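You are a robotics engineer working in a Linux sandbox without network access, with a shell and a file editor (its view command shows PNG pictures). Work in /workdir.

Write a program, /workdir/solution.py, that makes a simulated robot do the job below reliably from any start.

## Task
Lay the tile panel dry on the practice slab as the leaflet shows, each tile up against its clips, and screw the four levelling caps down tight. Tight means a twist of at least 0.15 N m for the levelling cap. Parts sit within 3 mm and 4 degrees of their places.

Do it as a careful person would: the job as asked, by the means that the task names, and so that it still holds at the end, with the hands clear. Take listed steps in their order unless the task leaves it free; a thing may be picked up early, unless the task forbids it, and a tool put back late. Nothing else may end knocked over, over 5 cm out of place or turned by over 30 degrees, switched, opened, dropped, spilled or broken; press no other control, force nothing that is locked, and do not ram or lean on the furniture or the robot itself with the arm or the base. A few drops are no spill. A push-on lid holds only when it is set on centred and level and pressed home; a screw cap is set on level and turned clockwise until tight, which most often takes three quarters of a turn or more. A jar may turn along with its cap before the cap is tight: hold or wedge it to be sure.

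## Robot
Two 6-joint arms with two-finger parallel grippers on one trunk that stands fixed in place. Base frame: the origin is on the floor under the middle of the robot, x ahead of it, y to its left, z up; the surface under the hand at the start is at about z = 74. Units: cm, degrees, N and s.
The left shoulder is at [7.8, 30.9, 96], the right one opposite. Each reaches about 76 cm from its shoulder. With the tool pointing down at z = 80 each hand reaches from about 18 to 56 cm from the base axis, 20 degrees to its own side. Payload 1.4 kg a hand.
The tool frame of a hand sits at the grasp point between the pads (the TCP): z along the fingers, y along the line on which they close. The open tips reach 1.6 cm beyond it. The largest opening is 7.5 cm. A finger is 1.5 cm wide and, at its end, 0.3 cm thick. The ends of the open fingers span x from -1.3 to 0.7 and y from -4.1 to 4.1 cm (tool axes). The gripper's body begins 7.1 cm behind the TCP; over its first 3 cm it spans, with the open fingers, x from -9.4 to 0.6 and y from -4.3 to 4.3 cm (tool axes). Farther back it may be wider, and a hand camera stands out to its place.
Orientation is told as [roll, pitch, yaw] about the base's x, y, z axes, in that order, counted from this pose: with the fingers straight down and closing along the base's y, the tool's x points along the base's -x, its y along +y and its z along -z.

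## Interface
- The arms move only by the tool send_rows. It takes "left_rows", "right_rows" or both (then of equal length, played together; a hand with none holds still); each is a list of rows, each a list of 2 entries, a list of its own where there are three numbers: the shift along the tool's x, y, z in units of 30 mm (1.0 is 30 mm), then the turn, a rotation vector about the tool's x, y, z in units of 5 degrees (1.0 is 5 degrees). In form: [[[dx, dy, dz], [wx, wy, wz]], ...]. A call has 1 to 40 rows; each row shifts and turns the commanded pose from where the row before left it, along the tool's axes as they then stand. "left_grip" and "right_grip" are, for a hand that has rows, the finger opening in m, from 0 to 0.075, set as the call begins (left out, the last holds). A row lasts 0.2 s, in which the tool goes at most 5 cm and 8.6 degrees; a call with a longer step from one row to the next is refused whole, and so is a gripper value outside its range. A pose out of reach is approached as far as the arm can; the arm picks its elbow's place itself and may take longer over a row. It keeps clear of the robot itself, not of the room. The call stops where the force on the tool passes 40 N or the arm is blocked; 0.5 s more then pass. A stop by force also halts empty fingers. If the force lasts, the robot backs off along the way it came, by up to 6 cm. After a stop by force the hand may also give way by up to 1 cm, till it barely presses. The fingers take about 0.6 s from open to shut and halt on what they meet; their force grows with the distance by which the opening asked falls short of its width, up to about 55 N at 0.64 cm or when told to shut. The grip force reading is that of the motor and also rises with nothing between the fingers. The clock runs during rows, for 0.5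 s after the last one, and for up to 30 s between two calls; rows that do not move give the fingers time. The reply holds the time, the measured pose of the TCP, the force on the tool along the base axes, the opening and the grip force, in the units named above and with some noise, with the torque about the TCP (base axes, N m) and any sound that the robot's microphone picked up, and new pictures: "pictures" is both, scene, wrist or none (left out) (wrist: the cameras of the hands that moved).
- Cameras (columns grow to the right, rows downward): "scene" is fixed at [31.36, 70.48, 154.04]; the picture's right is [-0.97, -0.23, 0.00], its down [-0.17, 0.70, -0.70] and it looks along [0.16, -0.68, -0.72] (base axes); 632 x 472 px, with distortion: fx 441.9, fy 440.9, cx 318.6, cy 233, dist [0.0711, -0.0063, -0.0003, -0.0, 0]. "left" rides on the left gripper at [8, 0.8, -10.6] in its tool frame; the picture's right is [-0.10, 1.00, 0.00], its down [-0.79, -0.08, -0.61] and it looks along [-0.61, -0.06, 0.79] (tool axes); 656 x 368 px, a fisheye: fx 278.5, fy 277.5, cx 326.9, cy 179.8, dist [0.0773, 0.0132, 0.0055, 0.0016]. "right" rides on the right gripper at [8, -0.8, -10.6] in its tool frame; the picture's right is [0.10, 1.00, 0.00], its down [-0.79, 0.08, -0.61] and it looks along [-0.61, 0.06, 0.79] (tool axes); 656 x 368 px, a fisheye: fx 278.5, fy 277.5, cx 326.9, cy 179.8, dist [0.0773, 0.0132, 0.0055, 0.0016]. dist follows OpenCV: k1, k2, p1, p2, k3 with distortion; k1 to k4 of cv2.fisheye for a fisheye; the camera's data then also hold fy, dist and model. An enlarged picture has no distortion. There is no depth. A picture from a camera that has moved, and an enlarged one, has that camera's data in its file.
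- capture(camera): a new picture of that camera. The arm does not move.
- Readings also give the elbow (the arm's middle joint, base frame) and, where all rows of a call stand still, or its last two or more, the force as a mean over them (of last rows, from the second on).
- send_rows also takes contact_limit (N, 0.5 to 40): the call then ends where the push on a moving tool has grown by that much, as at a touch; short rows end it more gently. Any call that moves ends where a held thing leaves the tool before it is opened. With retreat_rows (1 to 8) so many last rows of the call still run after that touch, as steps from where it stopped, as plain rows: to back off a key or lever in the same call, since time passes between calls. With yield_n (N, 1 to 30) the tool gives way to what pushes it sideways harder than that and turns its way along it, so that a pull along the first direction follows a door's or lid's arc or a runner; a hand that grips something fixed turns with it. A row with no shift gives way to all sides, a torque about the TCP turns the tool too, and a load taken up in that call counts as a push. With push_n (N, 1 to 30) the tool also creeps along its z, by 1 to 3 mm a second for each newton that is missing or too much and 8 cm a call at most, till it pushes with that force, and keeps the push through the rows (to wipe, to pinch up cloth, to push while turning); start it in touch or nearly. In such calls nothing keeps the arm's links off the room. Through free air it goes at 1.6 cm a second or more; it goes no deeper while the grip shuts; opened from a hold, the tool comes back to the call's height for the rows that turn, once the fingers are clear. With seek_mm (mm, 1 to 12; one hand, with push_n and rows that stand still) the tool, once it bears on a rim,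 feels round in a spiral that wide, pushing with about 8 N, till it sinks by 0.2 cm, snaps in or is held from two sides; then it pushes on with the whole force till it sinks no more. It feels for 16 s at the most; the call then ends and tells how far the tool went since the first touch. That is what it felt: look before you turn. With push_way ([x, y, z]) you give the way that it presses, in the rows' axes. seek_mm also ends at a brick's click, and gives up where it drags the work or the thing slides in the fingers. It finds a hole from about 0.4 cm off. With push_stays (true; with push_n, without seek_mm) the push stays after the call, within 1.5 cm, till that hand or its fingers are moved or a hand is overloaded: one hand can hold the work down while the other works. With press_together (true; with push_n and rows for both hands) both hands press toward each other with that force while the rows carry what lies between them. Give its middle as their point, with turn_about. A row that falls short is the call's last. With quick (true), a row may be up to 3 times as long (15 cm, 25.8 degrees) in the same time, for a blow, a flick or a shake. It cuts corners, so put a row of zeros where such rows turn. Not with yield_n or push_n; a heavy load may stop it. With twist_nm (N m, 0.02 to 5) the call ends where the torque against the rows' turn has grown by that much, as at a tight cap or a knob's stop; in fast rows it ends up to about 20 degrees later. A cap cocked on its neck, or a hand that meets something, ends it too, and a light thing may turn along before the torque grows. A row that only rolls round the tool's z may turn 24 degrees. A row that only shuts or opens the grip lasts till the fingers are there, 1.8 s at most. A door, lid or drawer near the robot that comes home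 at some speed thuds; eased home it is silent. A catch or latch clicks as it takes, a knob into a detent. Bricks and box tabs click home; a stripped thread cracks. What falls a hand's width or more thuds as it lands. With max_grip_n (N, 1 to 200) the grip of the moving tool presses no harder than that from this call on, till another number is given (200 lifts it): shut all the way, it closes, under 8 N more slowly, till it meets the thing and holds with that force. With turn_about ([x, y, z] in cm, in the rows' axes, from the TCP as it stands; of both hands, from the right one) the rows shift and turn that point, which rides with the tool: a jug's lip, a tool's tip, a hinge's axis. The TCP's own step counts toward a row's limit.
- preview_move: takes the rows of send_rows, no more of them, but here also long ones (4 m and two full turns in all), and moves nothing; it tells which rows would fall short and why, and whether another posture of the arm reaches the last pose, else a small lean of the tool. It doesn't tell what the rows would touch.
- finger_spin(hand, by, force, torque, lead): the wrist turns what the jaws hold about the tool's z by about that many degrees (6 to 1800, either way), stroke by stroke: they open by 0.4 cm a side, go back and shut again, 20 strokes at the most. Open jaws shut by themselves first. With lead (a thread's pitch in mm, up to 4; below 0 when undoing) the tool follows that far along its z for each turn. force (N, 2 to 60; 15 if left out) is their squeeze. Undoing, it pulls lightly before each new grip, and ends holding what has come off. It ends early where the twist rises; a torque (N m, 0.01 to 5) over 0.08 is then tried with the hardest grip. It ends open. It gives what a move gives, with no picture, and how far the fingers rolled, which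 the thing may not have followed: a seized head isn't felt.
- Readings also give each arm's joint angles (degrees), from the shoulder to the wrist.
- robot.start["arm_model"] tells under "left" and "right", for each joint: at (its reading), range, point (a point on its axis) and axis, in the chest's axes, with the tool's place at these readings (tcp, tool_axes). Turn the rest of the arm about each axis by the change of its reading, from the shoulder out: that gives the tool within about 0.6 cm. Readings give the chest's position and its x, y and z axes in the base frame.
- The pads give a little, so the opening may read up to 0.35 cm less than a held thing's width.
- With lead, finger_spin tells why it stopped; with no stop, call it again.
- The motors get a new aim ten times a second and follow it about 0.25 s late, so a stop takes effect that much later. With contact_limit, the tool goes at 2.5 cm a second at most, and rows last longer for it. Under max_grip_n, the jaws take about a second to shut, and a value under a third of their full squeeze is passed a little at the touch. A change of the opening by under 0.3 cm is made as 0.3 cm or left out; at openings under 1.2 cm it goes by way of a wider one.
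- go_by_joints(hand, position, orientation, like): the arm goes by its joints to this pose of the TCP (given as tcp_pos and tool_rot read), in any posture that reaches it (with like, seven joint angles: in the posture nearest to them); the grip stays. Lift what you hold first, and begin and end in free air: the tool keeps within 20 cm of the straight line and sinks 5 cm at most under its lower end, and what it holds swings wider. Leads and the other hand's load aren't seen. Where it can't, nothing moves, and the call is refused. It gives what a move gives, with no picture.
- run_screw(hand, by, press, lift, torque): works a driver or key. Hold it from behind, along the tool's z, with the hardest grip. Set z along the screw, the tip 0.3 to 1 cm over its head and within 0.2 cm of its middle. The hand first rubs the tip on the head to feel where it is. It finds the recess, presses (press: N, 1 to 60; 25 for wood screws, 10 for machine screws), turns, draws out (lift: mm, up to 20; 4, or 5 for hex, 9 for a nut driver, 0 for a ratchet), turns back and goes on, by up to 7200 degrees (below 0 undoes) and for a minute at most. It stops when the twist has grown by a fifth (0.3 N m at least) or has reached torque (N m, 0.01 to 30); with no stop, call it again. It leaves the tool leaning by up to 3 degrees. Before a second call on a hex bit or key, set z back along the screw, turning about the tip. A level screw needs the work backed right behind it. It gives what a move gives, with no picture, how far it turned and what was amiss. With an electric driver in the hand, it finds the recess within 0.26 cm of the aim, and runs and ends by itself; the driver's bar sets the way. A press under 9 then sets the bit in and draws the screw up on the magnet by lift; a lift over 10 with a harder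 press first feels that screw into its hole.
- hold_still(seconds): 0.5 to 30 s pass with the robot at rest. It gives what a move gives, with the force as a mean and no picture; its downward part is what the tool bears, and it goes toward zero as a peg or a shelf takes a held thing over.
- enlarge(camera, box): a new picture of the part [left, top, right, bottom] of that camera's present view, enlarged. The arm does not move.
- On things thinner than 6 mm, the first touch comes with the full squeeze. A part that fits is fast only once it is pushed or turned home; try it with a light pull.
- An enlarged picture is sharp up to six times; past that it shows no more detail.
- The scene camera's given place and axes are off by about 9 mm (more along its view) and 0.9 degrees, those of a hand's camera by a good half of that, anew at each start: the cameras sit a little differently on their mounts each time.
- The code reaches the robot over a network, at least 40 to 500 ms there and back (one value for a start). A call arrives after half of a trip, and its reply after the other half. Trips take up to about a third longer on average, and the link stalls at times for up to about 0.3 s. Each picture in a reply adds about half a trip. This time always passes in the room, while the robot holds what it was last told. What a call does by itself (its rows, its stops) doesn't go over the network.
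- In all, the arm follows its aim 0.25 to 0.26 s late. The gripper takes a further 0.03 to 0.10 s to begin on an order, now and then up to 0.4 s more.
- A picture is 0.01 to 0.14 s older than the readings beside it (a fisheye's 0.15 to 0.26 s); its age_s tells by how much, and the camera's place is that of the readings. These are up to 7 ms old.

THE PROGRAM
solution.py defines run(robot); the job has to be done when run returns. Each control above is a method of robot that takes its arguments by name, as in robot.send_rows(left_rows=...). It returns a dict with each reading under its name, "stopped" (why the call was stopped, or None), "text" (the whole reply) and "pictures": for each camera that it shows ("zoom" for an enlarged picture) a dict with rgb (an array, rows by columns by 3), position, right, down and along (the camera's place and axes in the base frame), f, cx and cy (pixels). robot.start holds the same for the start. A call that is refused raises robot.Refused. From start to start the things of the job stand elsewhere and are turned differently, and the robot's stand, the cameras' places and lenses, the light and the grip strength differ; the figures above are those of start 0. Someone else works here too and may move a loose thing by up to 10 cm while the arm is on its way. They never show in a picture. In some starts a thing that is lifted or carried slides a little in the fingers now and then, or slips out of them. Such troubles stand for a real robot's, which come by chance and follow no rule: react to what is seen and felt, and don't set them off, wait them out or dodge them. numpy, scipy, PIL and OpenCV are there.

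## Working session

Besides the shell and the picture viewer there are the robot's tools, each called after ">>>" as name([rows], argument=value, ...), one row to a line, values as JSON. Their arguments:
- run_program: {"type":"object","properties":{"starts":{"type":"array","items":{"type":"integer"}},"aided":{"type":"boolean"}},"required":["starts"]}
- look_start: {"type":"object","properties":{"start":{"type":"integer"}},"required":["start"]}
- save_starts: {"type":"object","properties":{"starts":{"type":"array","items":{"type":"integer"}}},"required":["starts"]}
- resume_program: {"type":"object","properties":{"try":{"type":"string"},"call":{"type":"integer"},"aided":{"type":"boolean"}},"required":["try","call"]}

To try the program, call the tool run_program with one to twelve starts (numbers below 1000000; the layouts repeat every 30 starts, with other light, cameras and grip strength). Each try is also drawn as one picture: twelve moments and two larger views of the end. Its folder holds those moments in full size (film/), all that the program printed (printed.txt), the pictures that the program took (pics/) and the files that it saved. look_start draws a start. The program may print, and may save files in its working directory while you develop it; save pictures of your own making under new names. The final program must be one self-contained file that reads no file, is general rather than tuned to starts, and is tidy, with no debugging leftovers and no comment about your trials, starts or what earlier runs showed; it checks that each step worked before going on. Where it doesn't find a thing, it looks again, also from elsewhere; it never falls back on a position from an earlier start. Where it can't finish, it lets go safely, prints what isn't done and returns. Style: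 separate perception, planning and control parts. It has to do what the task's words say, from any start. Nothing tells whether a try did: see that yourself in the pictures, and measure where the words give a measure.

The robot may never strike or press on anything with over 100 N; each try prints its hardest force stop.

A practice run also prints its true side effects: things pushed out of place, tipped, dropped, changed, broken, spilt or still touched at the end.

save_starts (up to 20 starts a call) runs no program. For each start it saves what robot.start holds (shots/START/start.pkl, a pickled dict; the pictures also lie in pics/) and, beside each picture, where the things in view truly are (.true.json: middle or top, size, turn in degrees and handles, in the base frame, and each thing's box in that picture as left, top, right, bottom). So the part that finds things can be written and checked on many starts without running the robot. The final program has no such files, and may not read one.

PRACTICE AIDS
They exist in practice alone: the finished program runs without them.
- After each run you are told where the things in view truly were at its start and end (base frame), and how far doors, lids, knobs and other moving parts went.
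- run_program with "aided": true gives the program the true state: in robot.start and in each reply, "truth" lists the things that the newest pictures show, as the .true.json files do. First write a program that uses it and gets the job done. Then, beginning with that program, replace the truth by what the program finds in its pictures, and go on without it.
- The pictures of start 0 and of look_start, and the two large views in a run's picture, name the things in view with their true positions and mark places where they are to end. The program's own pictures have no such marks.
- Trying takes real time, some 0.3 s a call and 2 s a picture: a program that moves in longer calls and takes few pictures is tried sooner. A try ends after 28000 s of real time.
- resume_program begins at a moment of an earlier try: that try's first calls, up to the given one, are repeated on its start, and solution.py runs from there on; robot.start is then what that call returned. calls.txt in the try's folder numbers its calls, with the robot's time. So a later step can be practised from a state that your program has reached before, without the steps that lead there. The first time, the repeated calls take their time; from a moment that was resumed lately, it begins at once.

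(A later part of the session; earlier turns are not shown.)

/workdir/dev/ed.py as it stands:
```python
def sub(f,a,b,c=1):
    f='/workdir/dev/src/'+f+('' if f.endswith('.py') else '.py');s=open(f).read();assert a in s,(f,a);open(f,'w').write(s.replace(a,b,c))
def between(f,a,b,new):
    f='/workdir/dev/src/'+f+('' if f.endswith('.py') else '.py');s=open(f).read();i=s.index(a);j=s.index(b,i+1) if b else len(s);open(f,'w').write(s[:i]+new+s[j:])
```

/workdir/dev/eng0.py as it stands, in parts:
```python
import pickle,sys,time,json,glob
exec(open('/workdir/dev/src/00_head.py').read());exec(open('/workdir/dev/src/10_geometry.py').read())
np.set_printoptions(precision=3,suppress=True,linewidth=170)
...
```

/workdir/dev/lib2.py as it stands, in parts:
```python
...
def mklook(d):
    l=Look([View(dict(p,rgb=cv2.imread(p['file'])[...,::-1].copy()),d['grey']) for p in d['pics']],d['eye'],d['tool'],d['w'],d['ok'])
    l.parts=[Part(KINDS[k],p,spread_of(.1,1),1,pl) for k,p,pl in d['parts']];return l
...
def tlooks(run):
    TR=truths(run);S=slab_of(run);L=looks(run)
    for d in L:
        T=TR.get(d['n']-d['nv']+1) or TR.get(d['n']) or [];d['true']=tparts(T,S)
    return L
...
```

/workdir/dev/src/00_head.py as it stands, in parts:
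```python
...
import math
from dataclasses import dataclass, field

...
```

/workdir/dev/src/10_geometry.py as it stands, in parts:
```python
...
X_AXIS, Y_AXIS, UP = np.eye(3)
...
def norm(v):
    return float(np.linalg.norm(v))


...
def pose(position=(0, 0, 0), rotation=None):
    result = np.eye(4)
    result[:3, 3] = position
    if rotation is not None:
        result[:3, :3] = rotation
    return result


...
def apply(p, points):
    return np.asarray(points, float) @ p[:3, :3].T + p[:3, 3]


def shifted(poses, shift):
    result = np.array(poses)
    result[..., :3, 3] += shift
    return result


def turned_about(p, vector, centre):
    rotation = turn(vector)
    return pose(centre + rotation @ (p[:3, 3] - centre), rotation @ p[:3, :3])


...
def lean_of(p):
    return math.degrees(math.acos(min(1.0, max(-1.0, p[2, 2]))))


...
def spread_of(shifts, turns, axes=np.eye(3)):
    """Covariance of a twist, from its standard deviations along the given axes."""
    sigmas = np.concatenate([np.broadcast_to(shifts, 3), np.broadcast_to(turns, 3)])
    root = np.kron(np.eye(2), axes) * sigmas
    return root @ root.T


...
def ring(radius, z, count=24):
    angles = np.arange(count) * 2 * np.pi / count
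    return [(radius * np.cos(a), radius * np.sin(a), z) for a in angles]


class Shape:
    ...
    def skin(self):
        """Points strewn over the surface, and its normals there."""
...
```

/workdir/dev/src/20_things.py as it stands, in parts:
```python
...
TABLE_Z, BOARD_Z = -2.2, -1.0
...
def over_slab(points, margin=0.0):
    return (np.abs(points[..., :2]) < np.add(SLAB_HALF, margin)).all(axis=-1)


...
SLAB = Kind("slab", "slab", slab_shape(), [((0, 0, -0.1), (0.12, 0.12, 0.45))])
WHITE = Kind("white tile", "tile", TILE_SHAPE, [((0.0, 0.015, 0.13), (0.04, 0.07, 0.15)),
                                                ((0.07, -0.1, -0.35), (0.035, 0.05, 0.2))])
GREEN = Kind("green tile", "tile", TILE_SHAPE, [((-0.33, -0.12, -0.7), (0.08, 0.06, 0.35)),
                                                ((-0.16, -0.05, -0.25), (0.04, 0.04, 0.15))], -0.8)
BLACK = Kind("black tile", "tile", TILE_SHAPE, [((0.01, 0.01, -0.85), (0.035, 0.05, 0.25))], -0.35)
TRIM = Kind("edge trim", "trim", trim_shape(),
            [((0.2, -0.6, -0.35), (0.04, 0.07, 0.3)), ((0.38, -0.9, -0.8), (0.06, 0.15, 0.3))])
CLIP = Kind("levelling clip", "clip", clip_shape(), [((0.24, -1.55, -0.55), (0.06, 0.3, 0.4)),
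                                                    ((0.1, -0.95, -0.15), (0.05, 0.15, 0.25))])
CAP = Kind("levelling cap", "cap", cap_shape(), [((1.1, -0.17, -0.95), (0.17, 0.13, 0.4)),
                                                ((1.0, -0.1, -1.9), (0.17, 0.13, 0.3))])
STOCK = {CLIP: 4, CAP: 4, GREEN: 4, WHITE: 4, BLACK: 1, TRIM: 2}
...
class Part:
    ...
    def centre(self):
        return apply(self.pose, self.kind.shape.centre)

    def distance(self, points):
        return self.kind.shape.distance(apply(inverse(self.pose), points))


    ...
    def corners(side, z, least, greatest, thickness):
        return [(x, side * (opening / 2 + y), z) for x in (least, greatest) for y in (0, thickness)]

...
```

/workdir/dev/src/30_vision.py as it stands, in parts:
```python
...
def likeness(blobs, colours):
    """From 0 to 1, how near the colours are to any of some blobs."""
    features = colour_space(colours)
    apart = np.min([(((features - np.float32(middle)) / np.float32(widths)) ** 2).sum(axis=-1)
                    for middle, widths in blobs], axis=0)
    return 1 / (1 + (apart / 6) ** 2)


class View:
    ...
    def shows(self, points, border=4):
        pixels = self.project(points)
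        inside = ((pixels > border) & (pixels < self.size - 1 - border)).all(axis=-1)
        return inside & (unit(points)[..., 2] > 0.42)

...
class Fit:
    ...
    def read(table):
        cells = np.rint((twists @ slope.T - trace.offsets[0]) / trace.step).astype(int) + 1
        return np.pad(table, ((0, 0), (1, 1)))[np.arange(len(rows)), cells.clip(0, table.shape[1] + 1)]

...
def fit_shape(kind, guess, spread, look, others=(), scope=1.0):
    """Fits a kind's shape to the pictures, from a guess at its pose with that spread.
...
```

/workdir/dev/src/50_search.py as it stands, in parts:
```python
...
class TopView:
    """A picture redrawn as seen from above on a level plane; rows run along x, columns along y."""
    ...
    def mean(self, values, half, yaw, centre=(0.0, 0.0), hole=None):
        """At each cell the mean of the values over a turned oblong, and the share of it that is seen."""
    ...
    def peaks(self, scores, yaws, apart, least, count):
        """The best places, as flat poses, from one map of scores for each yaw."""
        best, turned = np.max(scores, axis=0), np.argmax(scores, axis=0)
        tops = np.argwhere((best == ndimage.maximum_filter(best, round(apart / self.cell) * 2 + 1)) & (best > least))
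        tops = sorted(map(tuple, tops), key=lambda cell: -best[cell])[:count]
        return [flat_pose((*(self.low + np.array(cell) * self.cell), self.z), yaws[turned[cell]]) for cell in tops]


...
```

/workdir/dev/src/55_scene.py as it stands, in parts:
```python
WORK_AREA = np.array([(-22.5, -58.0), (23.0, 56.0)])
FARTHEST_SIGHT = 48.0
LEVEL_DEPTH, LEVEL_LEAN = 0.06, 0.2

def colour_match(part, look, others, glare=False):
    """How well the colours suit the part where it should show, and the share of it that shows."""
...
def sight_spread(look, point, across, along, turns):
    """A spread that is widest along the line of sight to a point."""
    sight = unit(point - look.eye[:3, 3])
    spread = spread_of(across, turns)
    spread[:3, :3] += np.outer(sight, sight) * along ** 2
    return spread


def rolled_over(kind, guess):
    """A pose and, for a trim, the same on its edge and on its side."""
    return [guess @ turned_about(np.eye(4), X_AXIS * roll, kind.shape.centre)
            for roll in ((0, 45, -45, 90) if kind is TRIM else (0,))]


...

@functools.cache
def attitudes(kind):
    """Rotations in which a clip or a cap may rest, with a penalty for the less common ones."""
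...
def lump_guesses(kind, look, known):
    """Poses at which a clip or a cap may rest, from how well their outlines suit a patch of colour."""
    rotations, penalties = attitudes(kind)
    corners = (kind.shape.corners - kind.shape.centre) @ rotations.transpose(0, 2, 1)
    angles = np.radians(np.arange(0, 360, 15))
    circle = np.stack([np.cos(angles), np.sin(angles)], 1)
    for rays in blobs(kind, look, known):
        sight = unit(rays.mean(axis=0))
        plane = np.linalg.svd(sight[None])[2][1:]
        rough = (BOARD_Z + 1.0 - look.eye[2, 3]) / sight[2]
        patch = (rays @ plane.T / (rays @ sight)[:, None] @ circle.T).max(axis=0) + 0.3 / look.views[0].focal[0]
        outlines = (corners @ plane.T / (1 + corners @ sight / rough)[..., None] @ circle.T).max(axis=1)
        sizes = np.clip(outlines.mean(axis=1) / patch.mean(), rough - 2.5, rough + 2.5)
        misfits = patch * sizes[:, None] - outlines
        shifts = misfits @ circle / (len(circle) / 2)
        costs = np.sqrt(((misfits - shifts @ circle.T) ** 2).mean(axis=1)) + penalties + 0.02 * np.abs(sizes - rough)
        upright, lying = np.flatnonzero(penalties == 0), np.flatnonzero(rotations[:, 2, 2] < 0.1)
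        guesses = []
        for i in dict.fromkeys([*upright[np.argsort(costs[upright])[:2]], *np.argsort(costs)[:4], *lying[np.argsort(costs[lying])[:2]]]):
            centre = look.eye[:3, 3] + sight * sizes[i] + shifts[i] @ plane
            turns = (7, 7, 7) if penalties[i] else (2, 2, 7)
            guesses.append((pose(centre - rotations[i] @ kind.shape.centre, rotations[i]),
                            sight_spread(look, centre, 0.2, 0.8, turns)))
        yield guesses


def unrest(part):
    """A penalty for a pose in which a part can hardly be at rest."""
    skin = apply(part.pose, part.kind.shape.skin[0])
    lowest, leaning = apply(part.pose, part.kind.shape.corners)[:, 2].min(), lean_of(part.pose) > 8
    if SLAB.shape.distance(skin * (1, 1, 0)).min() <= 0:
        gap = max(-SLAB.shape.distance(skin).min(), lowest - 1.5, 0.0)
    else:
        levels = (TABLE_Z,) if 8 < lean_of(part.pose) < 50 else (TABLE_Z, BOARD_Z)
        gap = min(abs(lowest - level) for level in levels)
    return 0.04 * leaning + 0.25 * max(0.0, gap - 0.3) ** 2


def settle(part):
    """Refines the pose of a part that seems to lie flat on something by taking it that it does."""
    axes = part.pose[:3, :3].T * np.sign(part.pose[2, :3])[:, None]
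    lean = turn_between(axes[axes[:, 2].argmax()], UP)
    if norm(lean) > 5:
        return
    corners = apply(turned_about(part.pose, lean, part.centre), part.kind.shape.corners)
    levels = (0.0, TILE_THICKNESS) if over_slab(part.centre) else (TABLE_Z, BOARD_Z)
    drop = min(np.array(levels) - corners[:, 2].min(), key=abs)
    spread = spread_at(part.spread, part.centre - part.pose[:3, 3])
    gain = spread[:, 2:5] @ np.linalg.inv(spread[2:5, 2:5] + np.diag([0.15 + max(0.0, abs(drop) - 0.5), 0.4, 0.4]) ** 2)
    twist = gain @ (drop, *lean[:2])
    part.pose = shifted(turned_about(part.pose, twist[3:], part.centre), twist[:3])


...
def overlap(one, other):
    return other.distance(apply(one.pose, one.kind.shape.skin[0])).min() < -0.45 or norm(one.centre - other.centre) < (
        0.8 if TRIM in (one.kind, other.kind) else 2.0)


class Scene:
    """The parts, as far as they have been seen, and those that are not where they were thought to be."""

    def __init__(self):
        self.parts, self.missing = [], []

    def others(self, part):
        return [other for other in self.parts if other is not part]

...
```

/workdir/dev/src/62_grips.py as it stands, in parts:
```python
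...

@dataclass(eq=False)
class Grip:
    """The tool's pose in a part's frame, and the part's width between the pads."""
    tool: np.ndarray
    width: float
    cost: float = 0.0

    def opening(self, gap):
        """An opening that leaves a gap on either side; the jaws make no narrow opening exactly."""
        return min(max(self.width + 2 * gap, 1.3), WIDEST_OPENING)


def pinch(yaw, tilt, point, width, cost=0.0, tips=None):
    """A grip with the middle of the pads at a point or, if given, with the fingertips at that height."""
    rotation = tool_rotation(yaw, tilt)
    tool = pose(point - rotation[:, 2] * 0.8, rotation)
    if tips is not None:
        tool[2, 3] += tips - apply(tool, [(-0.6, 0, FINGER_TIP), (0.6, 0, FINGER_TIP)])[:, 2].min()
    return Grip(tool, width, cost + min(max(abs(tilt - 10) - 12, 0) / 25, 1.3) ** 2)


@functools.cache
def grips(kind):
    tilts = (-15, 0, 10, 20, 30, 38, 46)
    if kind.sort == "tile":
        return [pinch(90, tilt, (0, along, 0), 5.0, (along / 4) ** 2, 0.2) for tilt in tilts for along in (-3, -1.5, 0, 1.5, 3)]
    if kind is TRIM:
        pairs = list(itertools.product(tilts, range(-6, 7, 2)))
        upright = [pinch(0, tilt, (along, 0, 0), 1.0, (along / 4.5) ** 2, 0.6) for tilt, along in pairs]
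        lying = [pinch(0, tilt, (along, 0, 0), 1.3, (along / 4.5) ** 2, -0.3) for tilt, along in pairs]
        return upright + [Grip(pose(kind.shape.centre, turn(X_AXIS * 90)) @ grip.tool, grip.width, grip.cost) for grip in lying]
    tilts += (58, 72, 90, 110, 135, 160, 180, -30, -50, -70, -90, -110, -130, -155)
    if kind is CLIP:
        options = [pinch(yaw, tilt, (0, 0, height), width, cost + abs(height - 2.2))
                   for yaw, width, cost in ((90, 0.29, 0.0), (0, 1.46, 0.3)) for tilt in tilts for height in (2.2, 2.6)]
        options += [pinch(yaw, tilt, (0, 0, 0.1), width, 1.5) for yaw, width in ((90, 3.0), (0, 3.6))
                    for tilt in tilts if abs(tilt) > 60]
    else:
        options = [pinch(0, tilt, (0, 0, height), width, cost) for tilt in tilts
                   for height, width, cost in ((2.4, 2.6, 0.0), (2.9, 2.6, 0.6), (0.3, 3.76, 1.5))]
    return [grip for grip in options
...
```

```bash
cd /workdir/dev; cat > t51.py <<'E'
import pickle,numpy as np
np.set_printoptions(precision=2,suppress=True,linewidth=190)
R=pickle.load(open('/tmp/inspa.pkl','rb'))+pickle.load(open('/tmp/inspb.pkl','rb'))
for k in sorted({r[2] for r in R}):
  for neg in (0,1,2):
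    S=[r for r in R if r[2]==k and r[3]==neg and r[4]<1.5]
    if not S:continue
    A=np.array([r[6:] for r in S],float)
    for i in range(4):
        ok=A[:,i,0]>.6
        print(f'{k:15}',neg,i,len(A),'cred',np.percentile(A[:,i,0],(3,10,25,50,75,90)),'>.6: %.2f'%ok.mean(),'z,tilts rms',np.sqrt((A[ok,i,3:6]**2).mean(0)),'zmean %.2f'%A[ok,i,3].mean(),'xyyaw',np.sqrt((A[ok,i,8:]**2).mean(0)))
    D=A[:,2:,0].max(1)-A[:,1,0];print('    free - level',np.percentile(D,(3,10,25,50,75,90,97)))
E
python3 t51.py
```

```text
black tile      0 0 49 cred [0.   0.   0.   0.71 0.92 0.96] >.6: 0.61 z,tilts rms [0.04 0.05 0.02] zmean 0.03 xyyaw [0.04 0.06 0.19]
black tile      0 1 49 cred [0.   0.   0.   0.71 0.89 0.94] >.6: 0.61 z,tilts rms [0.01 0.   0.  ] zmean 0.01 xyyaw [0.05 0.07 0.21]
black tile      0 2 49 cred [0.   0.   0.   0.81 0.95 0.99] >.6: 0.67 z,tilts rms [0.17 0.4  1.12] zmean 0.13 xyyaw [0.17 0.1  0.3 ]
black tile      0 3 49 cred [0.   0.   0.51 0.75 0.94 0.99] >.6: 0.61 z,tilts rms [0.14 0.41 0.79] zmean 0.12 xyyaw [0.18 0.11 0.26]
    free - level [-0.11 -0.02  0.    0.02  0.15  0.38  0.66]
black tile      1 0 25 cred [0.   0.   0.15 0.42 0.48 0.78] >.6: 0.16 z,tilts rms [0.05 0.01 0.  ] zmean 0.04 xyyaw [0.09 0.09 0.18]
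black tile      1 1 25 cred [0.   0.   0.   0.43 0.5  0.7 ] >.6: 0.12 z,tilts rms [0.01 0.   0.  ] zmean 0.01 xyyaw [0.1 0.1 0.2]
black tile      1 2 25 cred [0.   0.   0.   0.8  0.92 0.97] >.6: 0.64 z,tilts rms [0.32 0.59 2.98] zmean 0.30 xyyaw [0.13 0.14 0.33]
black tile      1 3 25 cred [0.   0.   0.   0.65 0.9  0.96] >.6: 0.56 z,tilts rms [0.34 0.67 3.03] zmean 0.32 xyyaw [0.16 0.15 0.34]
    free - level [-0.33  0.    0.    0.37  0.55  0.61  0.68]
black tile      2 0 24 cred [0.   0.   0.19 0.43 0.56 0.76] >.6: 0.25 z,tilts rms [0.04 0.01 0.01] zmean 0.04 xyyaw [0.11 0.07 0.45]
black tile      2 1 24 cred [0.   0.   0.21 0.42 0.58 0.73] >.6: 0.21 z,tilts rms [0.01 0.   0.  ] zmean 0.01 xyyaw [0.12 0.1  0.47]
black tile      2 2 24 cred [0.   0.   0.49 0.76 0.89 0.98] >.6: 0.62 z,tilts rms [0.3  1.67 0.86] zmean 0.29 xyyaw [0.13 0.11 0.63]
black tile      2 3 24 cred [0.   0.   0.   0.68 0.88 0.95] >.6: 0.54 z,tilts rms [0.29 1.75 0.54] zmean 0.28 xyyaw [0.15 0.12 0.47]
    free - level [-0.03  0.    0.07  0.22  0.35  0.48  0.55]
edge trim       0 0 105 cred [0.63 0.73 0.86 0.94 0.98 1.  ] >.6: 0.97 z,tilts rms [0.03 0.02 0.04] zmean 0.01 xyyaw [0.04 0.1  0.11]
edge trim       0 1 105 cred [0.63 0.73 0.88 0.94 0.98 1.  ] >.6: 0.97 z,tilts rms [0.01 0.   0.  ] zmean 0.00 xyyaw [0.03 0.1  0.11]
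edge trim       0 2 105 cred [0.67 0.74 0.89 0.97 0.99 1.  ] >.6: 0.98 z,tilts rms [0.19 1.19 0.61] zmean -0.03 xyyaw [0.12 0.13 0.13]
edge trim       0 3 105 cred [0.53 0.68 0.87 0.96 0.98 1.  ] >.6: 0.94 z,tilts rms [0.22 1.21 0.74] zmean -0.05 xyyaw [0.13 0.17 0.13]
    free - level [-0.21 -0.08  0.    0.    0.05  0.12  0.27]
edge trim       1 0 50 cred [0.52 0.7  0.83 0.87 0.93 0.99] >.6: 0.94 z,tilts rms [0.04 0.02 0.05] zmean 0.02 xyyaw [0.11 0.09 0.33]
edge trim       1 1 50 cred [0.56 0.73 0.82 0.86 0.91 0.98] >.6: 0.96 z,tilts rms [0.01 0.   0.  ] zmean 0.01 xyyaw [0.12 0.11 0.34]
edge trim       1 2 50 cred [0.66 0.81 0.92 0.97 0.98 1.  ] >.6: 0.98 z,tilts rms [0.2  1.64 0.79] zmean 0.07 xyyaw [0.13 0.11 0.27]
edge trim       1 3 50 cred [0.63 0.73 0.89 0.97 0.98 1.  ] >.6: 0.96 z,tilts rms [0.21 1.58 0.94] zmean 0.06 xyyaw [0.13 0.13 0.28]
    free - level [-0.05 -0.01  0.    0.08  0.13  0.17  0.24]
edge trim       2 0 55 cred [0.66 0.73 0.8  0.85 0.95 1.  ] >.6: 0.98 z,tilts rms [0.03 0.02 0.05] zmean 0.02 xyyaw [0.09 0.14 0.4 ]
edge trim       2 1 55 cred [0.55 0.74 0.81 0.85 0.92 0.98] >.6: 0.96 z,tilts rms [0.01 0.   0.  ] zmean 0.01 xyyaw [0.09 0.12 0.41]
edge trim       2 2 55 cred [0.71 0.74 0.87 0.94 0.98 1.  ] >.6: 1.00 z,tilts rms [0.21 1.38 0.82] zmean 0.06 xyyaw [0.14 0.18 0.35]
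edge trim       2 3 55 cred [0.69 0.75 0.82 0.92 0.97 1.  ] >.6: 0.98 z,tilts rms [0.26 1.36 0.9 ] zmean 0.02 xyyaw [0.16 0.21 0.35]
    free - level [-0.04 -0.02  0.    0.05  0.12  0.15  0.24]
green tile      0 0 206 cred [0.   0.57 0.67 0.87 0.97 0.99] >.6: 0.87 z,tilts rms [0.05 0.04 0.06] zmean 0.05 xyyaw [0.05 0.07 0.26]
green tile      0 1 206 cred [0.   0.55 0.64 0.84 0.97 0.99] >.6: 0.83 z,tilts rms [0.02 0.   0.  ] zmean 0.02 xyyaw [0.05 0.08 0.25]
green tile      0 2 206 cred [0.08 0.65 0.73 0.91 0.97 0.99] >.6: 0.94 z,tilts rms [0.12 0.57 0.98] zmean 0.09 xyyaw [0.08 0.09 0.31]
green tile      0 3 206 cred [0.08 0.65 0.72 0.91 0.97 0.99] >.6: 0.94 z,tilts rms [0.12 0.59 1.02] zmean 0.09 xyyaw [0.08 0.09 0.34]
    free - level [-0.15 -0.07 -0.02  0.    0.12  0.23  0.34]
green tile      1 0 100 cred [0.14 0.39 0.44 0.57 0.66 0.79] >.6: 0.40 z,tilts rms [0.08 0.01 0.03] zmean 0.07 xyyaw [0.17 0.07 0.24]
green tile      1 1 100 cred [0.12 0.32 0.43 0.51 0.62 0.77] >.6: 0.30 z,tilts rms [0.02 0.   0.  ] zmean 0.02 xyyaw [0.21 0.1  0.23]
green tile      1 2 100 cred [0.   0.64 0.73 0.88 0.95 0.98] >.6: 0.92 z,tilts rms [0.31 0.55 4.08] zmean 0.29 xyyaw [0.11 0.08 0.36]
green tile      1 3 100 cred [0.   0.63 0.74 0.88 0.95 0.98] >.6: 0.93 z,tilts rms [0.31 0.56 4.08] zmean 0.27 xyyaw [0.12 0.08 0.32]
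    free - level [-0.02  0.    0.16  0.33  0.43  0.57  0.74]
green tile      2 0 106 cred [0.04 0.34 0.46 0.55 0.67 0.76] >.6: 0.38 z,tilts rms [0.06 0.05 0.04] zmean 0.06 xyyaw [0.13 0.1  1.27]
green tile      2 1 106 cred [0.   0.3  0.41 0.5  0.63 0.74] >.6: 0.29 z,tilts rms [0.01 0.   0.  ] zmean 0.01 xyyaw [0.14 0.08 1.11]
green tile      2 2 106 cred [0.   0.63 0.72 0.86 0.97 0.99] >.6: 0.92 z,tilts rms [0.29 2.24 0.93] zmean 0.26 xyyaw [0.1  0.1  0.42]
green tile      2 3 106 cred [0.   0.63 0.72 0.86 0.96 0.99] >.6: 0.94 z,tilts rms [0.29 2.2  0.91] zmean 0.26 xyyaw [0.1  0.11 0.45]
    free - level [0.   0.1  0.22 0.33 0.39 0.48 0.56]
levelling clip  0 0 43 cred [0.86 0.88 0.89 0.93 0.94 0.95] >.6: 1.00 z,tilts rms [0.03 0.03 0.03] zmean 0.01 xyyaw [0.04 0.06 0.17]
levelling clip  0 1 43 cred [0.86 0.9  0.91 0.93 0.94 0.95] >.6: 1.00 z,tilts rms [0.01 0.   0.  ] zmean -0.00 xyyaw [0.04 0.06 0.18]
levelling clip  0 2 43 cred [0.87 0.89 0.89 0.92 0.94 0.95] >.6: 1.00 z,tilts rms [0.08 0.58 0.37] zmean 0.03 xyyaw [0.05 0.07 0.2 ]
levelling clip  0 3 43 cred [0.86 0.88 0.89 0.92 0.94 0.95] >.6: 1.00 z,tilts rms [0.08 0.59 0.33] zmean 0.02 xyyaw [0.05 0.07 0.2 ]
    free - level [-0.05 -0.02 -0.01 -0.    0.    0.02  0.03]
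levelling clip  1 0 18 cred [0.47 0.52 0.55 0.61 0.68 0.77] >.6: 0.50 z,tilts rms [0.03 0.02 0.02] zmean 0.02 xyyaw [0.1  0.12 0.29]
levelling clip  1 1 18 cred [0.48 0.51 0.57 0.6  0.67 0.74] >.6: 0.50 z,tilts rms [0.01 0.   0.  ] zmean 0.00 xyyaw [0.09 0.12 0.28]
levelling clip  1 2 18 cred [0.62 0.67 0.77 0.81 0.88 0.92] >.6: 0.94 z,tilts rms [0.15 1.01 2.94] zmean 0.06 xyyaw [0.13 0.1  0.23]
levelling clip  1 3 18 cred [0.61 0.67 0.77 0.83 0.9  0.93] >.6: 0.94 z,tilts rms [0.14 0.93 2.97] zmean 0.06 xyyaw [0.13 0.09 0.24]
    free - level [0.04 0.07 0.1  0.19 0.28 0.35 0.4 ]
levelling clip  2 0 25 cred [0.62 0.68 0.75 0.77 0.8  0.91] >.6: 0.96 z,tilts rms [0.07 0.02 0.03] zmean 0.05 xyyaw [0.04 0.14 0.3 ]
levelling clip  2 1 25 cred [0.61 0.69 0.72 0.76 0.78 0.91] >.6: 0.96 z,tilts rms [0.01 0.   0.  ] zmean 0.01 xyyaw [0.05 0.15 0.3 ]
levelling clip  2 2 25 cred [0.66 0.72 0.75 0.87 0.91 0.94] >.6: 1.00 z,tilts rms [0.16 1.51 0.3 ] zmean 0.07 xyyaw [0.05 0.14 0.81]
levelling clip  2 3 25 cred [0.65 0.69 0.77 0.88 0.91 0.94] >.6: 0.96 z,tilts rms [0.15 1.75 0.25] zmean 0.09 xyyaw [0.05 0.14 0.82]
    free - level [-0.01  0.    0.02  0.06  0.16  0.19  0.2 ]
white tile      0 0 151 cred [0.   0.84 0.89 0.94 0.97 0.99] >.6: 0.95 z,tilts rms [0.03 0.06 0.04] zmean 0.01 xyyaw [0.04 0.06 0.25]
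white tile      0 1 151 cred [0.   0.8  0.87 0.93 0.96 0.99] >.6: 0.94 z,tilts rms [0.01 0.   0.  ] zmean 0.00 xyyaw [0.04 0.07 0.25]
white tile      0 2 151 cred [0.   0.85 0.92 0.95 0.98 0.99] >.6: 0.93 z,tilts rms [0.06 0.44 0.48] zmean 0.01 xyyaw [0.05 0.08 0.29]
white tile      0 3 151 cred [0.   0.85 0.92 0.95 0.98 0.99] >.6: 0.94 z,tilts rms [0.06 0.45 0.5 ] zmean 0.01 xyyaw [0.05 0.08 0.3 ]
    free - level [-0.06 -0.01  0.    0.02  0.05  0.1   0.17]
white tile      1 0 81 cred [0.01 0.4  0.51 0.71 0.83 0.89] >.6: 0.67 z,tilts rms [0.06 0.02 0.02] zmean 0.05 xyyaw [0.15 0.09 0.26]
white tile      1 1 81 cred [0.01 0.26 0.49 0.66 0.82 0.89] >.6: 0.62 z,tilts rms [0.01 0.   0.  ] zmean 0.01 xyyaw [0.16 0.1  0.31]
white tile      1 2 81 cred [0.   0.8  0.85 0.92 0.97 0.99] >.6: 0.95 z,tilts rms [0.21 0.47 3.81] zmean 0.20 xyyaw [0.1  0.09 0.34]
white tile      1 3 81 cred [0.   0.8  0.86 0.94 0.97 0.99] >.6: 0.95 z,tilts rms [0.22 0.48 3.87] zmean 0.21 xyyaw [0.1  0.1  0.33]
    free - level [-0.09  0.    0.07  0.23  0.41  0.57  0.77]
white tile      2 0 70 cred [0.16 0.3  0.48 0.65 0.76 0.86] >.6: 0.56 z,tilts rms [0.04 0.03 0.02] zmean 0.03 xyyaw [0.08 0.1  0.78]
white tile      2 1 70 cred [0.16 0.25 0.46 0.6  0.74 0.84] >.6: 0.50 z,tilts rms [0.01 0.   0.  ] zmean 0.01 xyyaw [0.09 0.09 0.76]
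white tile      2 2 70 cred [0.04 0.81 0.91 0.95 0.98 0.99] >.6: 0.93 z,tilts rms [0.21 2.35 0.72] zmean 0.20 xyyaw [0.07 0.1  0.45]
white tile      2 3 70 cred [0.04 0.78 0.91 0.95 0.98 0.99] >.6: 0.91 z,tilts rms [0.21 2.33 1.01] zmean 0.19 xyyaw [0.09 0.11 0.49]
    free - level [-0.    0.08  0.16  0.27  0.45  0.62  0.74]
```

```bash
cd /workdir/dev; python3 - <<'E'
from ed import *
between('55_scene.py','def rolled_over(','@functools.cache\ndef attitudes','''def leant(kind, guess, leans):
    """A pose turned about the part's middle by each of some rotation vectors, in the part's axes."""
    return [guess @ turned_about(np.eye(4), lean, kind.shape.centre) for lean in leans]


def flat_guesses(kind, look):
    """Poses at which a tile or a trim may lie, from where its colour fills an oblong of its size.
    For each such patch the level poses come first, then the leaning ones."""
    half = kind.shape.corners.max(axis=0)
    low = np.maximum(WORK_AREA[0] - 5, look.eye[:2, 3] - 36)
    high = np.minimum(WORK_AREA[1], look.eye[:2, 3] + 36)
    top = TopView(look, low, high, BOARD_Z + min(half[2], 0.5 + half[:2].min() / 5), 0.3)
    alike, scores = likeness(kind.colours, top.colours), []
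    yaws = np.arange(0, 180, 9 if kind.sort == "tile" else 4)
    for yaw in yaws:
        inside, share = top.mean(alike, half[:2], yaw)
        around, _ = top.mean(alike, half[:2] + 1.2, yaw, hole=tuple(half[:2] + 0.5))
        scores.append((inside - 0.8 * around) * np.minimum(share / 0.6, 1))
    for guess in top.peaks(scores, yaws, 1.2, 0.25, 8):
        guess[2, 3], sight = BOARD_Z, guess[:3, 3] - look.eye[:3, 3]
        poses = [shifted(guess, sight * rise / sight[2]) for rise in ((1.0, 2.0) if over_slab(guess[:3, 3], 1.0) else (0.0, -1.2))]
        level = [p for upright in poses for p in leant(kind, upright, RESTING_TURNS[kind.sort])]
        leaning = leant(kind, shifted(poses[0], sight * 0.7 / sight[2]), LEANING_TURNS[kind.sort])
        yield ([(p, sight_spread(look, p[:3, 3], 0.4, 0.8, turns)) for p in level for turns in ((2, 2, 3), (9, 9, 4))],
               [(p, sight_spread(look, p[:3, 3], 0.6, 1.2, (9, 9, 5))) for p in leaning])


''')
sub('55_scene.py','''        yield guesses


''','''        yield guesses, []


''')
sub('55_scene.py','LEVEL_DEPTH, LEVEL_LEAN = 0.06, 0.2','''RESTING_TURNS = {"tile": [(0, 0, 0)], "trim": [(0, 0, 0), (90, 0, 0)]}
LEANING_TURNS = {"tile": [(0, roll, 0) for roll in (25, -25, 48, -48, 72, -72)] + [(22, 0, 0), (-22, 0, 0)],
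                 "trim": [(45, 0, 0), (-45, 0, 0)]}
COMPASS = np.array(ring(1.0, 0.0))[:, :2]
SURE_CREDIT = 0.75''')
sub('55_scene.py','''    angles = np.radians(np.arange(0, 360, 15))
    circle = np.stack([np.cos(angles), np.sin(angles)], 1)
''','')
s=open('src/55_scene.py').read().replace('circle.T','COMPASS.T').replace('@ circle / (len(circle) / 2)','@ COMPASS / (len(COMPASS) / 2)');open('src/55_scene.py','w').write(s)
between('55_scene.py','def unrest(','def settle','''def unrest(part, others):
    """A penalty for a pose in which a part can hardly be at rest: afloat, sunk in or out of balance."""
    points = apply(part.pose, np.r_[part.kind.shape.skin[0], part.kind.shape.corners])
    lean, near = lean_of(part.pose), [other for other in others if norm(other.centre - part.centre) < 12]
    props = np.min([thing.distance(points) for thing in [Part(SLAB, np.eye(4)), *near]], axis=0)
    if over_slab(points).any() or props.min() < 0.3:
        gaps = np.minimum(props, np.maximum(points[:, 2] - BOARD_Z, np.minimum(points[:, 2] - TABLE_Z, 0)))
        borne = points[gaps < max(gaps.min(), 0) + 0.4] - part.centre
        fault = abs(gaps.min()) + max(-(borne[:, :2] @ COMPASS.T).max(axis=0).min(), 0) / 2
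    else:
        fault = min(abs(points[:, 2].min() - level) for level in ((TABLE_Z,) if 8 < lean < 50 else (TABLE_Z, BOARD_Z)))
    on_edge = part.kind is TRIM and 0.35 < abs(part.pose[2, 1]) < 0.94
    return 0.04 * (lean > 8) + 0.1 * on_edge + min(0.25 * max(0.0, fault - 0.3) ** 2, 0.3)


''')
between('55_scene.py','class Scene:',None,'''@dataclass
class Letdown:
    """A try at a part that has come to nothing: where the part seemed to be, and how which hand went for it."""
    kind: Kind
    centre: np.ndarray
    hand: str
    tool: np.ndarray


class Scene:
    """The parts, as far as they have been seen, and those that are not where they were thought to be."""

    def __init__(self):
        self.parts, self.missing, self.letdowns = [], [], []

    def others(self, part):
        return [other for other in self.parts if other is not part]

    def lose(self, part):
        self.parts = self.others(part)
        self.missing.append(part)

    def letdowns_at(self, part):
        return [letdown for letdown in self.letdowns if letdown.kind is part.kind and norm(letdown.centre - part.centre) < 1.5]

    def standing(self, part):
        """How far a part is believed in: by its looks, less the tries at it that came to nothing."""
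        return 2.0 if part.placed else part.credit - 0.05 * len(self.letdowns_at(part))

    def lacking(self, standing=-math.inf):
        return [kind for kind, count in STOCK.items()
                if sum(part.kind is kind and self.standing(part) >= standing for part in self.parts) < count]

    @staticmethod
    def judge(kind, guess, spread, look, others, least_shown=0.35, scope=1.0, glare=True):
        """Fits a part. Its credit tells how well edges and colours bear it out; it has none if too little shows."""
        fit = fit_shape(kind, guess, spread, look, others, scope)
        part = Part(kind, fit.pose, fit.spread)
        colour, shown = colour_match(part, look, others, glare)
        part.credit = fit.agreement * min(1.0, 0.3 + colour) * (min(fit.seen, shown) > least_shown)
        return part

    def _best_of(self, kind, guesses, look):
        trials = [self.judge(kind, guess, spread, look, self.parts, 0.55, glare=False) for guess, spread in guesses]
        for trial in trials:
            trial.credit -= unrest(trial, self.parts)
        return max(trials, key=lambda trial: trial.credit)

    def search(self, kind, look):
        """Takes up the parts of a kind that show and are not known yet, or not so well."""
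        for likely, unlikely in lump_guesses(kind, look, self.parts) if kind in (CLIP, CAP) else flat_guesses(kind, look):
            if any(overlap(Part(kind, likely[0][0]), part) for part in self.parts if part.kind is kind):
                continue
            best = self._best_of(kind, likely, look)
            if unlikely and best.credit < 0.85 and colour_match(best, look, self.parts)[0] > 0.5:
                best = max(best, self._best_of(kind, unlikely, look), key=lambda trial: trial.credit)
            rivals = [part for part in self.parts if overlap(best, part)]
            inside = ((best.centre[:2] > WORK_AREA[0]) & (best.centre[:2] < WORK_AREA[1])).all()
            print("   cand", kind.name, best.centre, round(lean_of(best.pose)), round(best.credit, 2)) if best.credit > 0.5 and VERBOSE else 0  # DEV
            if (inside and best.credit > (0.4 if kind in (CLIP, CAP) else 0.6)
                    and all(best.credit > self.standing(part) for part in rivals)):
                self.parts = [part for part in self.parts if part not in rivals] + [best]
                settle(best)
        ranked = sorted((part for part in self.parts if part.kind is kind), key=self.standing, reverse=True)
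        self.parts = [part for part in self.parts if part not in ranked[STOCK[kind]:]]

    def measure(self, part, starts, looks, least_shown):
        """Fits a part to some looks together. Each start is a guess, its spread and the share of that to be
        searched; a later one has to fit clearly better. Gives the best fit and its credit in each look."""
        others, best, best_credits, best_score = self.others(part), None, None, -math.inf
        for guess, spread, scope in starts:
            trial, credits = Part(part.kind, guess, spread), []
            for look in looks:
                step = self.judge(part.kind, trial.pose, trial.spread + spread_of(0.03, 0.2), look, others, least_shown, scope)
                credits.append(step.credit)
                trial = step if step.credit > 0.6 else trial
            score = np.mean(credits) - unrest(trial, others)
            if score > best_score + 0.07:
                best, best_credits, best_score = trial, credits, score
            if best_score > 0.8:
                break
        return best, best_credits

    def recheck(self, part, look):
        """Measures a known part again. Gives whether it plainly is there, or None if the look can't tell."""
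        if norm(part.centre - look.eye[:3, 3]) > FARTHEST_SIGHT or colour_match(part, look, self.others(part))[1] < 0.5:
            return None
        starts = [(part.pose, part.spread + spread, 1.0) for spread in (spread_of(0.12, 0.7), spread_of(0.5, 5.0))]
        trial, (credit,) = self.measure(part, starts, [look], 0.35)
        credit -= unrest(trial, self.others(part))
        if credit > min(SURE_CREDIT, part.credit) - 0.08:
            part.pose, part.spread, part.credit = trial.pose, trial.spread, max(credit, (part.credit + credit) / 2)
            settle(part)
        return credit > SURE_CREDIT - 0.08

    def refine(self, part, guess, level, looks):
        """Measures a part by some close looks, searching ever farther from a guess. Several looks are
        first tried on a pose in which it lies level. Gives the credits of the looks that show it."""
        depth = 0.4 if part.kind is CAP else 0.06
        starts = [(level, spread_of((0.2, 0.2, depth), (0.2, 0.2, 1.5)), 1.0)] * (len(looks) > 1)
        starts += [(guess, spread_of(0.25, 2.5), scope) for scope in (0.3, 1.0)]
        starts += [(leaning, spread_of(0.5, 5.0), 1.0)
                   for leaning in leant(part.kind, guess, [(roll, 0, 0) for roll in ((0, 45, -45, 90) if part.kind is TRIM else (0,))])]
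        trial, credits = self.measure(part, starts, looks, 0.25)
        if max(credits) > 0.6:
            part.pose, part.spread = trial.pose, trial.spread
        return [credit for credit in credits if credit > 0.6]

    def is_gone(self, part, look):
        """Whether a look plainly shows other colours where a part should be."""
        colour, shown = colour_match(part, look, self.others(part), glare=part.kind is not TRIM)
        return shown > 0.5 and colour < (0.17 if part.kind is TRIM else 0.45)

    def update(self, look):
        """Measures the loose parts in view and searches for what is lacking or in doubt.
        A part in doubt is forgotten if it is gone, or if a better one takes its place in the stock."""
        doubted = [part for part in self.parts if not part.placed and self.recheck(part, look) is False]
        kept = [part for part in doubted if not self.is_gone(part, look)]
        self.parts = [part for part in self.parts if part not in doubted]
        for kind in self.lacking(SURE_CREDIT):
            self.search(kind, look)
        for part in kept:
            rivals = [other for other in self.parts if overlap(part, other) or other.kind is part.kind and other.credit < part.credit]
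            part.credit -= 0.03
            self.parts.append(part)
''')
E
grep -n "rolled_over\|failed_grips" src/*.py
```

```text
src/20_things.py:111:    failed_grips: list = field(default_factory=list)
src/64_routes.py:83:        found, width = rolled_over(TRIM, found)[-1], 2.3 - width
src/64_routes.py:119:            failures = self.part.failed_grips
src/82_hands.py:60:            part.failed_grips.append((arm.hand, pick.grip))
```

```bash
cd /workdir/dev; python3 - <<'E'
from ed import *
between('55_scene.py','    def _best_of(','    def measure(','''    def _best_of(self, kind, guesses, look, others):
        trials = [self.judge(kind, guess, spread, look, others, 0.55, glare=False) for guess, spread in guesses]
        for trial in trials:
            trial.credit -= unrest(trial, others)
        return max(trials, key=lambda trial: trial.credit)

    def _take_up(self, found):
        """Takes up a part that has been found, unless one that is believed in more lies there."""
        rivals = [part for part in self.parts if overlap(found, part)]
        if all(found.credit > self.standing(part) + 0.2 * (part.kind is not found.kind) for part in rivals):
            part = next((part for part in rivals if part.kind is found.kind), found)
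            part.pose, part.spread, part.credit = found.pose, found.spread, found.credit
            self.parts = [other for other in self.parts if other not in rivals] + [part]
            settle(part)

    def search(self, kind, look):
        """Takes up the parts of a kind that show and are not known yet, or not for sure."""
        def known():
            return [part for part in self.parts if part.kind is not kind or self.standing(part) >= SURE_CREDIT]

        for likely, unlikely in lump_guesses(kind, look, known()) if kind in (CLIP, CAP) else flat_guesses(kind, look):
            others = known()
            if any(overlap(Part(kind, likely[0][0]), part) for part in others if part.kind is kind):
                continue
            best = self._best_of(kind, likely, look, others)
            if unlikely and best.credit < 0.85 and colour_match(best, look, others)[0] > 0.5:
                best = max(best, self._best_of(kind, unlikely, look, others), key=lambda trial: trial.credit)
            inside = ((best.centre[:2] > WORK_AREA[0]) & (best.centre[:2] < WORK_AREA[1])).all()
            FOUND.append(best)  # DEV
            if inside and best.credit > (0.4 if kind in (CLIP, CAP) else 0.6):
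                self._take_up(best)
        ranked = sorted((part for part in self.parts if part.kind is kind), key=self.standing, reverse=True)
        self.parts = [part for part in self.parts if part not in ranked[STOCK[kind]:]]

''')
between('55_scene.py','    def recheck(','    def refine(','''    def recheck(self, part, look):
        """Measures a known part again, if the look shows it well enough. Gives False if it is plainly gone."""
        others = self.others(part)
        colour, shown = colour_match(part, look, others)
        if norm(part.centre - look.eye[:3, 3]) > FARTHEST_CHECK or shown < 0.45:
            return True
        starts = [(part.pose, part.spread + spread, 1.0) for spread in (spread_of(0.14, 0.8), spread_of(0.5, 5.0))]
        trial, (credit,) = self.measure(part, starts, [look], 0.2)
        credit -= unrest(trial, others)
        if credit > min(SURE_CREDIT, part.credit) - 0.08:
            part.pose, part.spread = trial.pose, trial.spread
            settle(part)
        part.credit += (credit - part.credit) * 0.6
        return part.credit > 0.3 and (credit > 0.4 or colour > 0.45)

''')
between('55_scene.py','    def is_gone(',None,'''    def is_gone(self, part, look):
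        """Whether a look plainly shows other colours where a part should be."""
        colour, shown = colour_match(part, look, self.others(part), glare=True)
        return shown > 0.3 and colour < 0.4

    def update(self, look):
        """Measures the loose parts in view, and searches for what is gone, lacking or in doubt."""
        for part in [part for part in self.parts if not part.placed and not self.recheck(part, look)]:
            self.lose(part)
        for kind in self.lacking(SURE_CREDIT):
            self.search(kind, look)
''')
sub('55_scene.py','FARTHEST_SIGHT = 48.0','FARTHEST_SIGHT, FARTHEST_CHECK = 48.0, 33.0\nFOUND = []  # DEV')
sub('20_things.py','    failed_grips: list = field(default_factory=list)\n','')
sub('00_head.py','from dataclasses import dataclass, field','from dataclasses import dataclass')
sub('64_routes.py','rolled_over(TRIM, found)[-1]','leant(TRIM, found, [X_AXIS * 90])[0]')
E
cat > t52.py <<'E'
exec(open('/workdir/dev/lib2.py').read())
# search: recall and phantoms. every k-th look: known = placed parts + loose parts of other kinds
rows=[];step=int(sys.argv[2])
for s in map(int,sys.argv[3:]):
    seen=set();L=tlooks(f'016_start{s}');T={}
    for i,d in enumerate(L):
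        if d['n']<18 or any(n.get('tag')=='grip' for n in d['notes']) or d['w']<4:continue
        if d['nv']>1 and i%step:continue
        key=tuple((d['eye'][:3,3]/2).round())+(d['n']//150,)
        if key in seen:continue
        seen.add(key);l=mklook(d);l.views=l.views[:1]
        true=d['true']+[p for e in L[max(0,i-3):i+3] for p in e['true']]
        for k in (WHITE,BLACK,GREEN,TRIM):
            sc=Scene();sc.parts=[p for p in l.parts if p.placed or p.kind is not k];FOUND.clear();t0=time.process_time();sc.search(k,l);dt=time.process_time()-t0
            for f in FOUND:
                ts=[q for q in true if q.kind is k];q=min(ts,key=lambda q:norm(q.centre-f.centre)) if ts else None
                rows.append((s,d['n'],k.name,f.credit,f.centre,lean_of(f.pose),99 if q is None else norm(q.centre-f.centre),None if q is None else q.tilt,norm(f.centre-l.eye[:3,3]),dt,unrest(f,sc.others(f))))
pickle.dump(rows,open(f'/tmp/srch{sys.argv[1]}.pkl','wb'))
E
(time python3 t52.py a 12 1 3 6 11 9) 2>&1 | tail -3 & (python3 t52.py b 12 19 26 14 16); wait
```

```text
Still running in the background as job /tmp/bash_jobs.1000/8aa4a18b637f (pid 9125).
```

```bash
J=/tmp/bash_jobs.1000/8aa4a18b637f; cat $J/rc $J/stdout $J/stderr 2>/dev/null; ps aux | grep t52 | head; ls -la /tmp/srch*.pkl; cd /workdir/dev; grep -n "def \|^class " src/55_scene.py
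```

```text
0
real	14m50.305s
user	14m53.285s
sys	0m0.776s
-rw-r--r-- 1 agent agent 236278 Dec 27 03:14 /tmp/srcha.pkl
-rw-r--r-- 1 agent agent 323861 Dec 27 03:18 /tmp/srchb.pkl
13:def colour_match(part, look, others, glare=False):
25:def sight_spread(look, point, across, along, turns):
33:def leant(kind, guess, leans):
38:def flat_guesses(kind, look):
61:def attitudes(kind):
70:def blobs(kind, look, known):
92:def lump_guesses(kind, look, known):
116:def unrest(part, others):
131:def settle(part):
146:def find_in_hand(kind, guess, look, others):
162:def overlap(one, other):
168:class Letdown:
176:class Scene:
179:    def __init__(self):
182:    def others(self, part):
185:    def lose(self, part):
189:    def letdowns_at(self, part):
192:    def standing(self, part):
196:    def lacking(self, standing=-math.inf):
201:    def judge(kind, guess, spread, look, others, least_shown=0.35, scope=1.0, glare=True):
209:    def _best_of(self, kind, guesses, look, others):
215:    def _take_up(self, found):
224:    def search(self, kind, look):
226:        def known():
243:    def measure(self, part, starts, looks, least_shown):
260:    def recheck(self, part, look):
275:    def refine(self, part, guess, level, looks):
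288:    def is_gone(self, part, look):
293:    def update(self, look):
```

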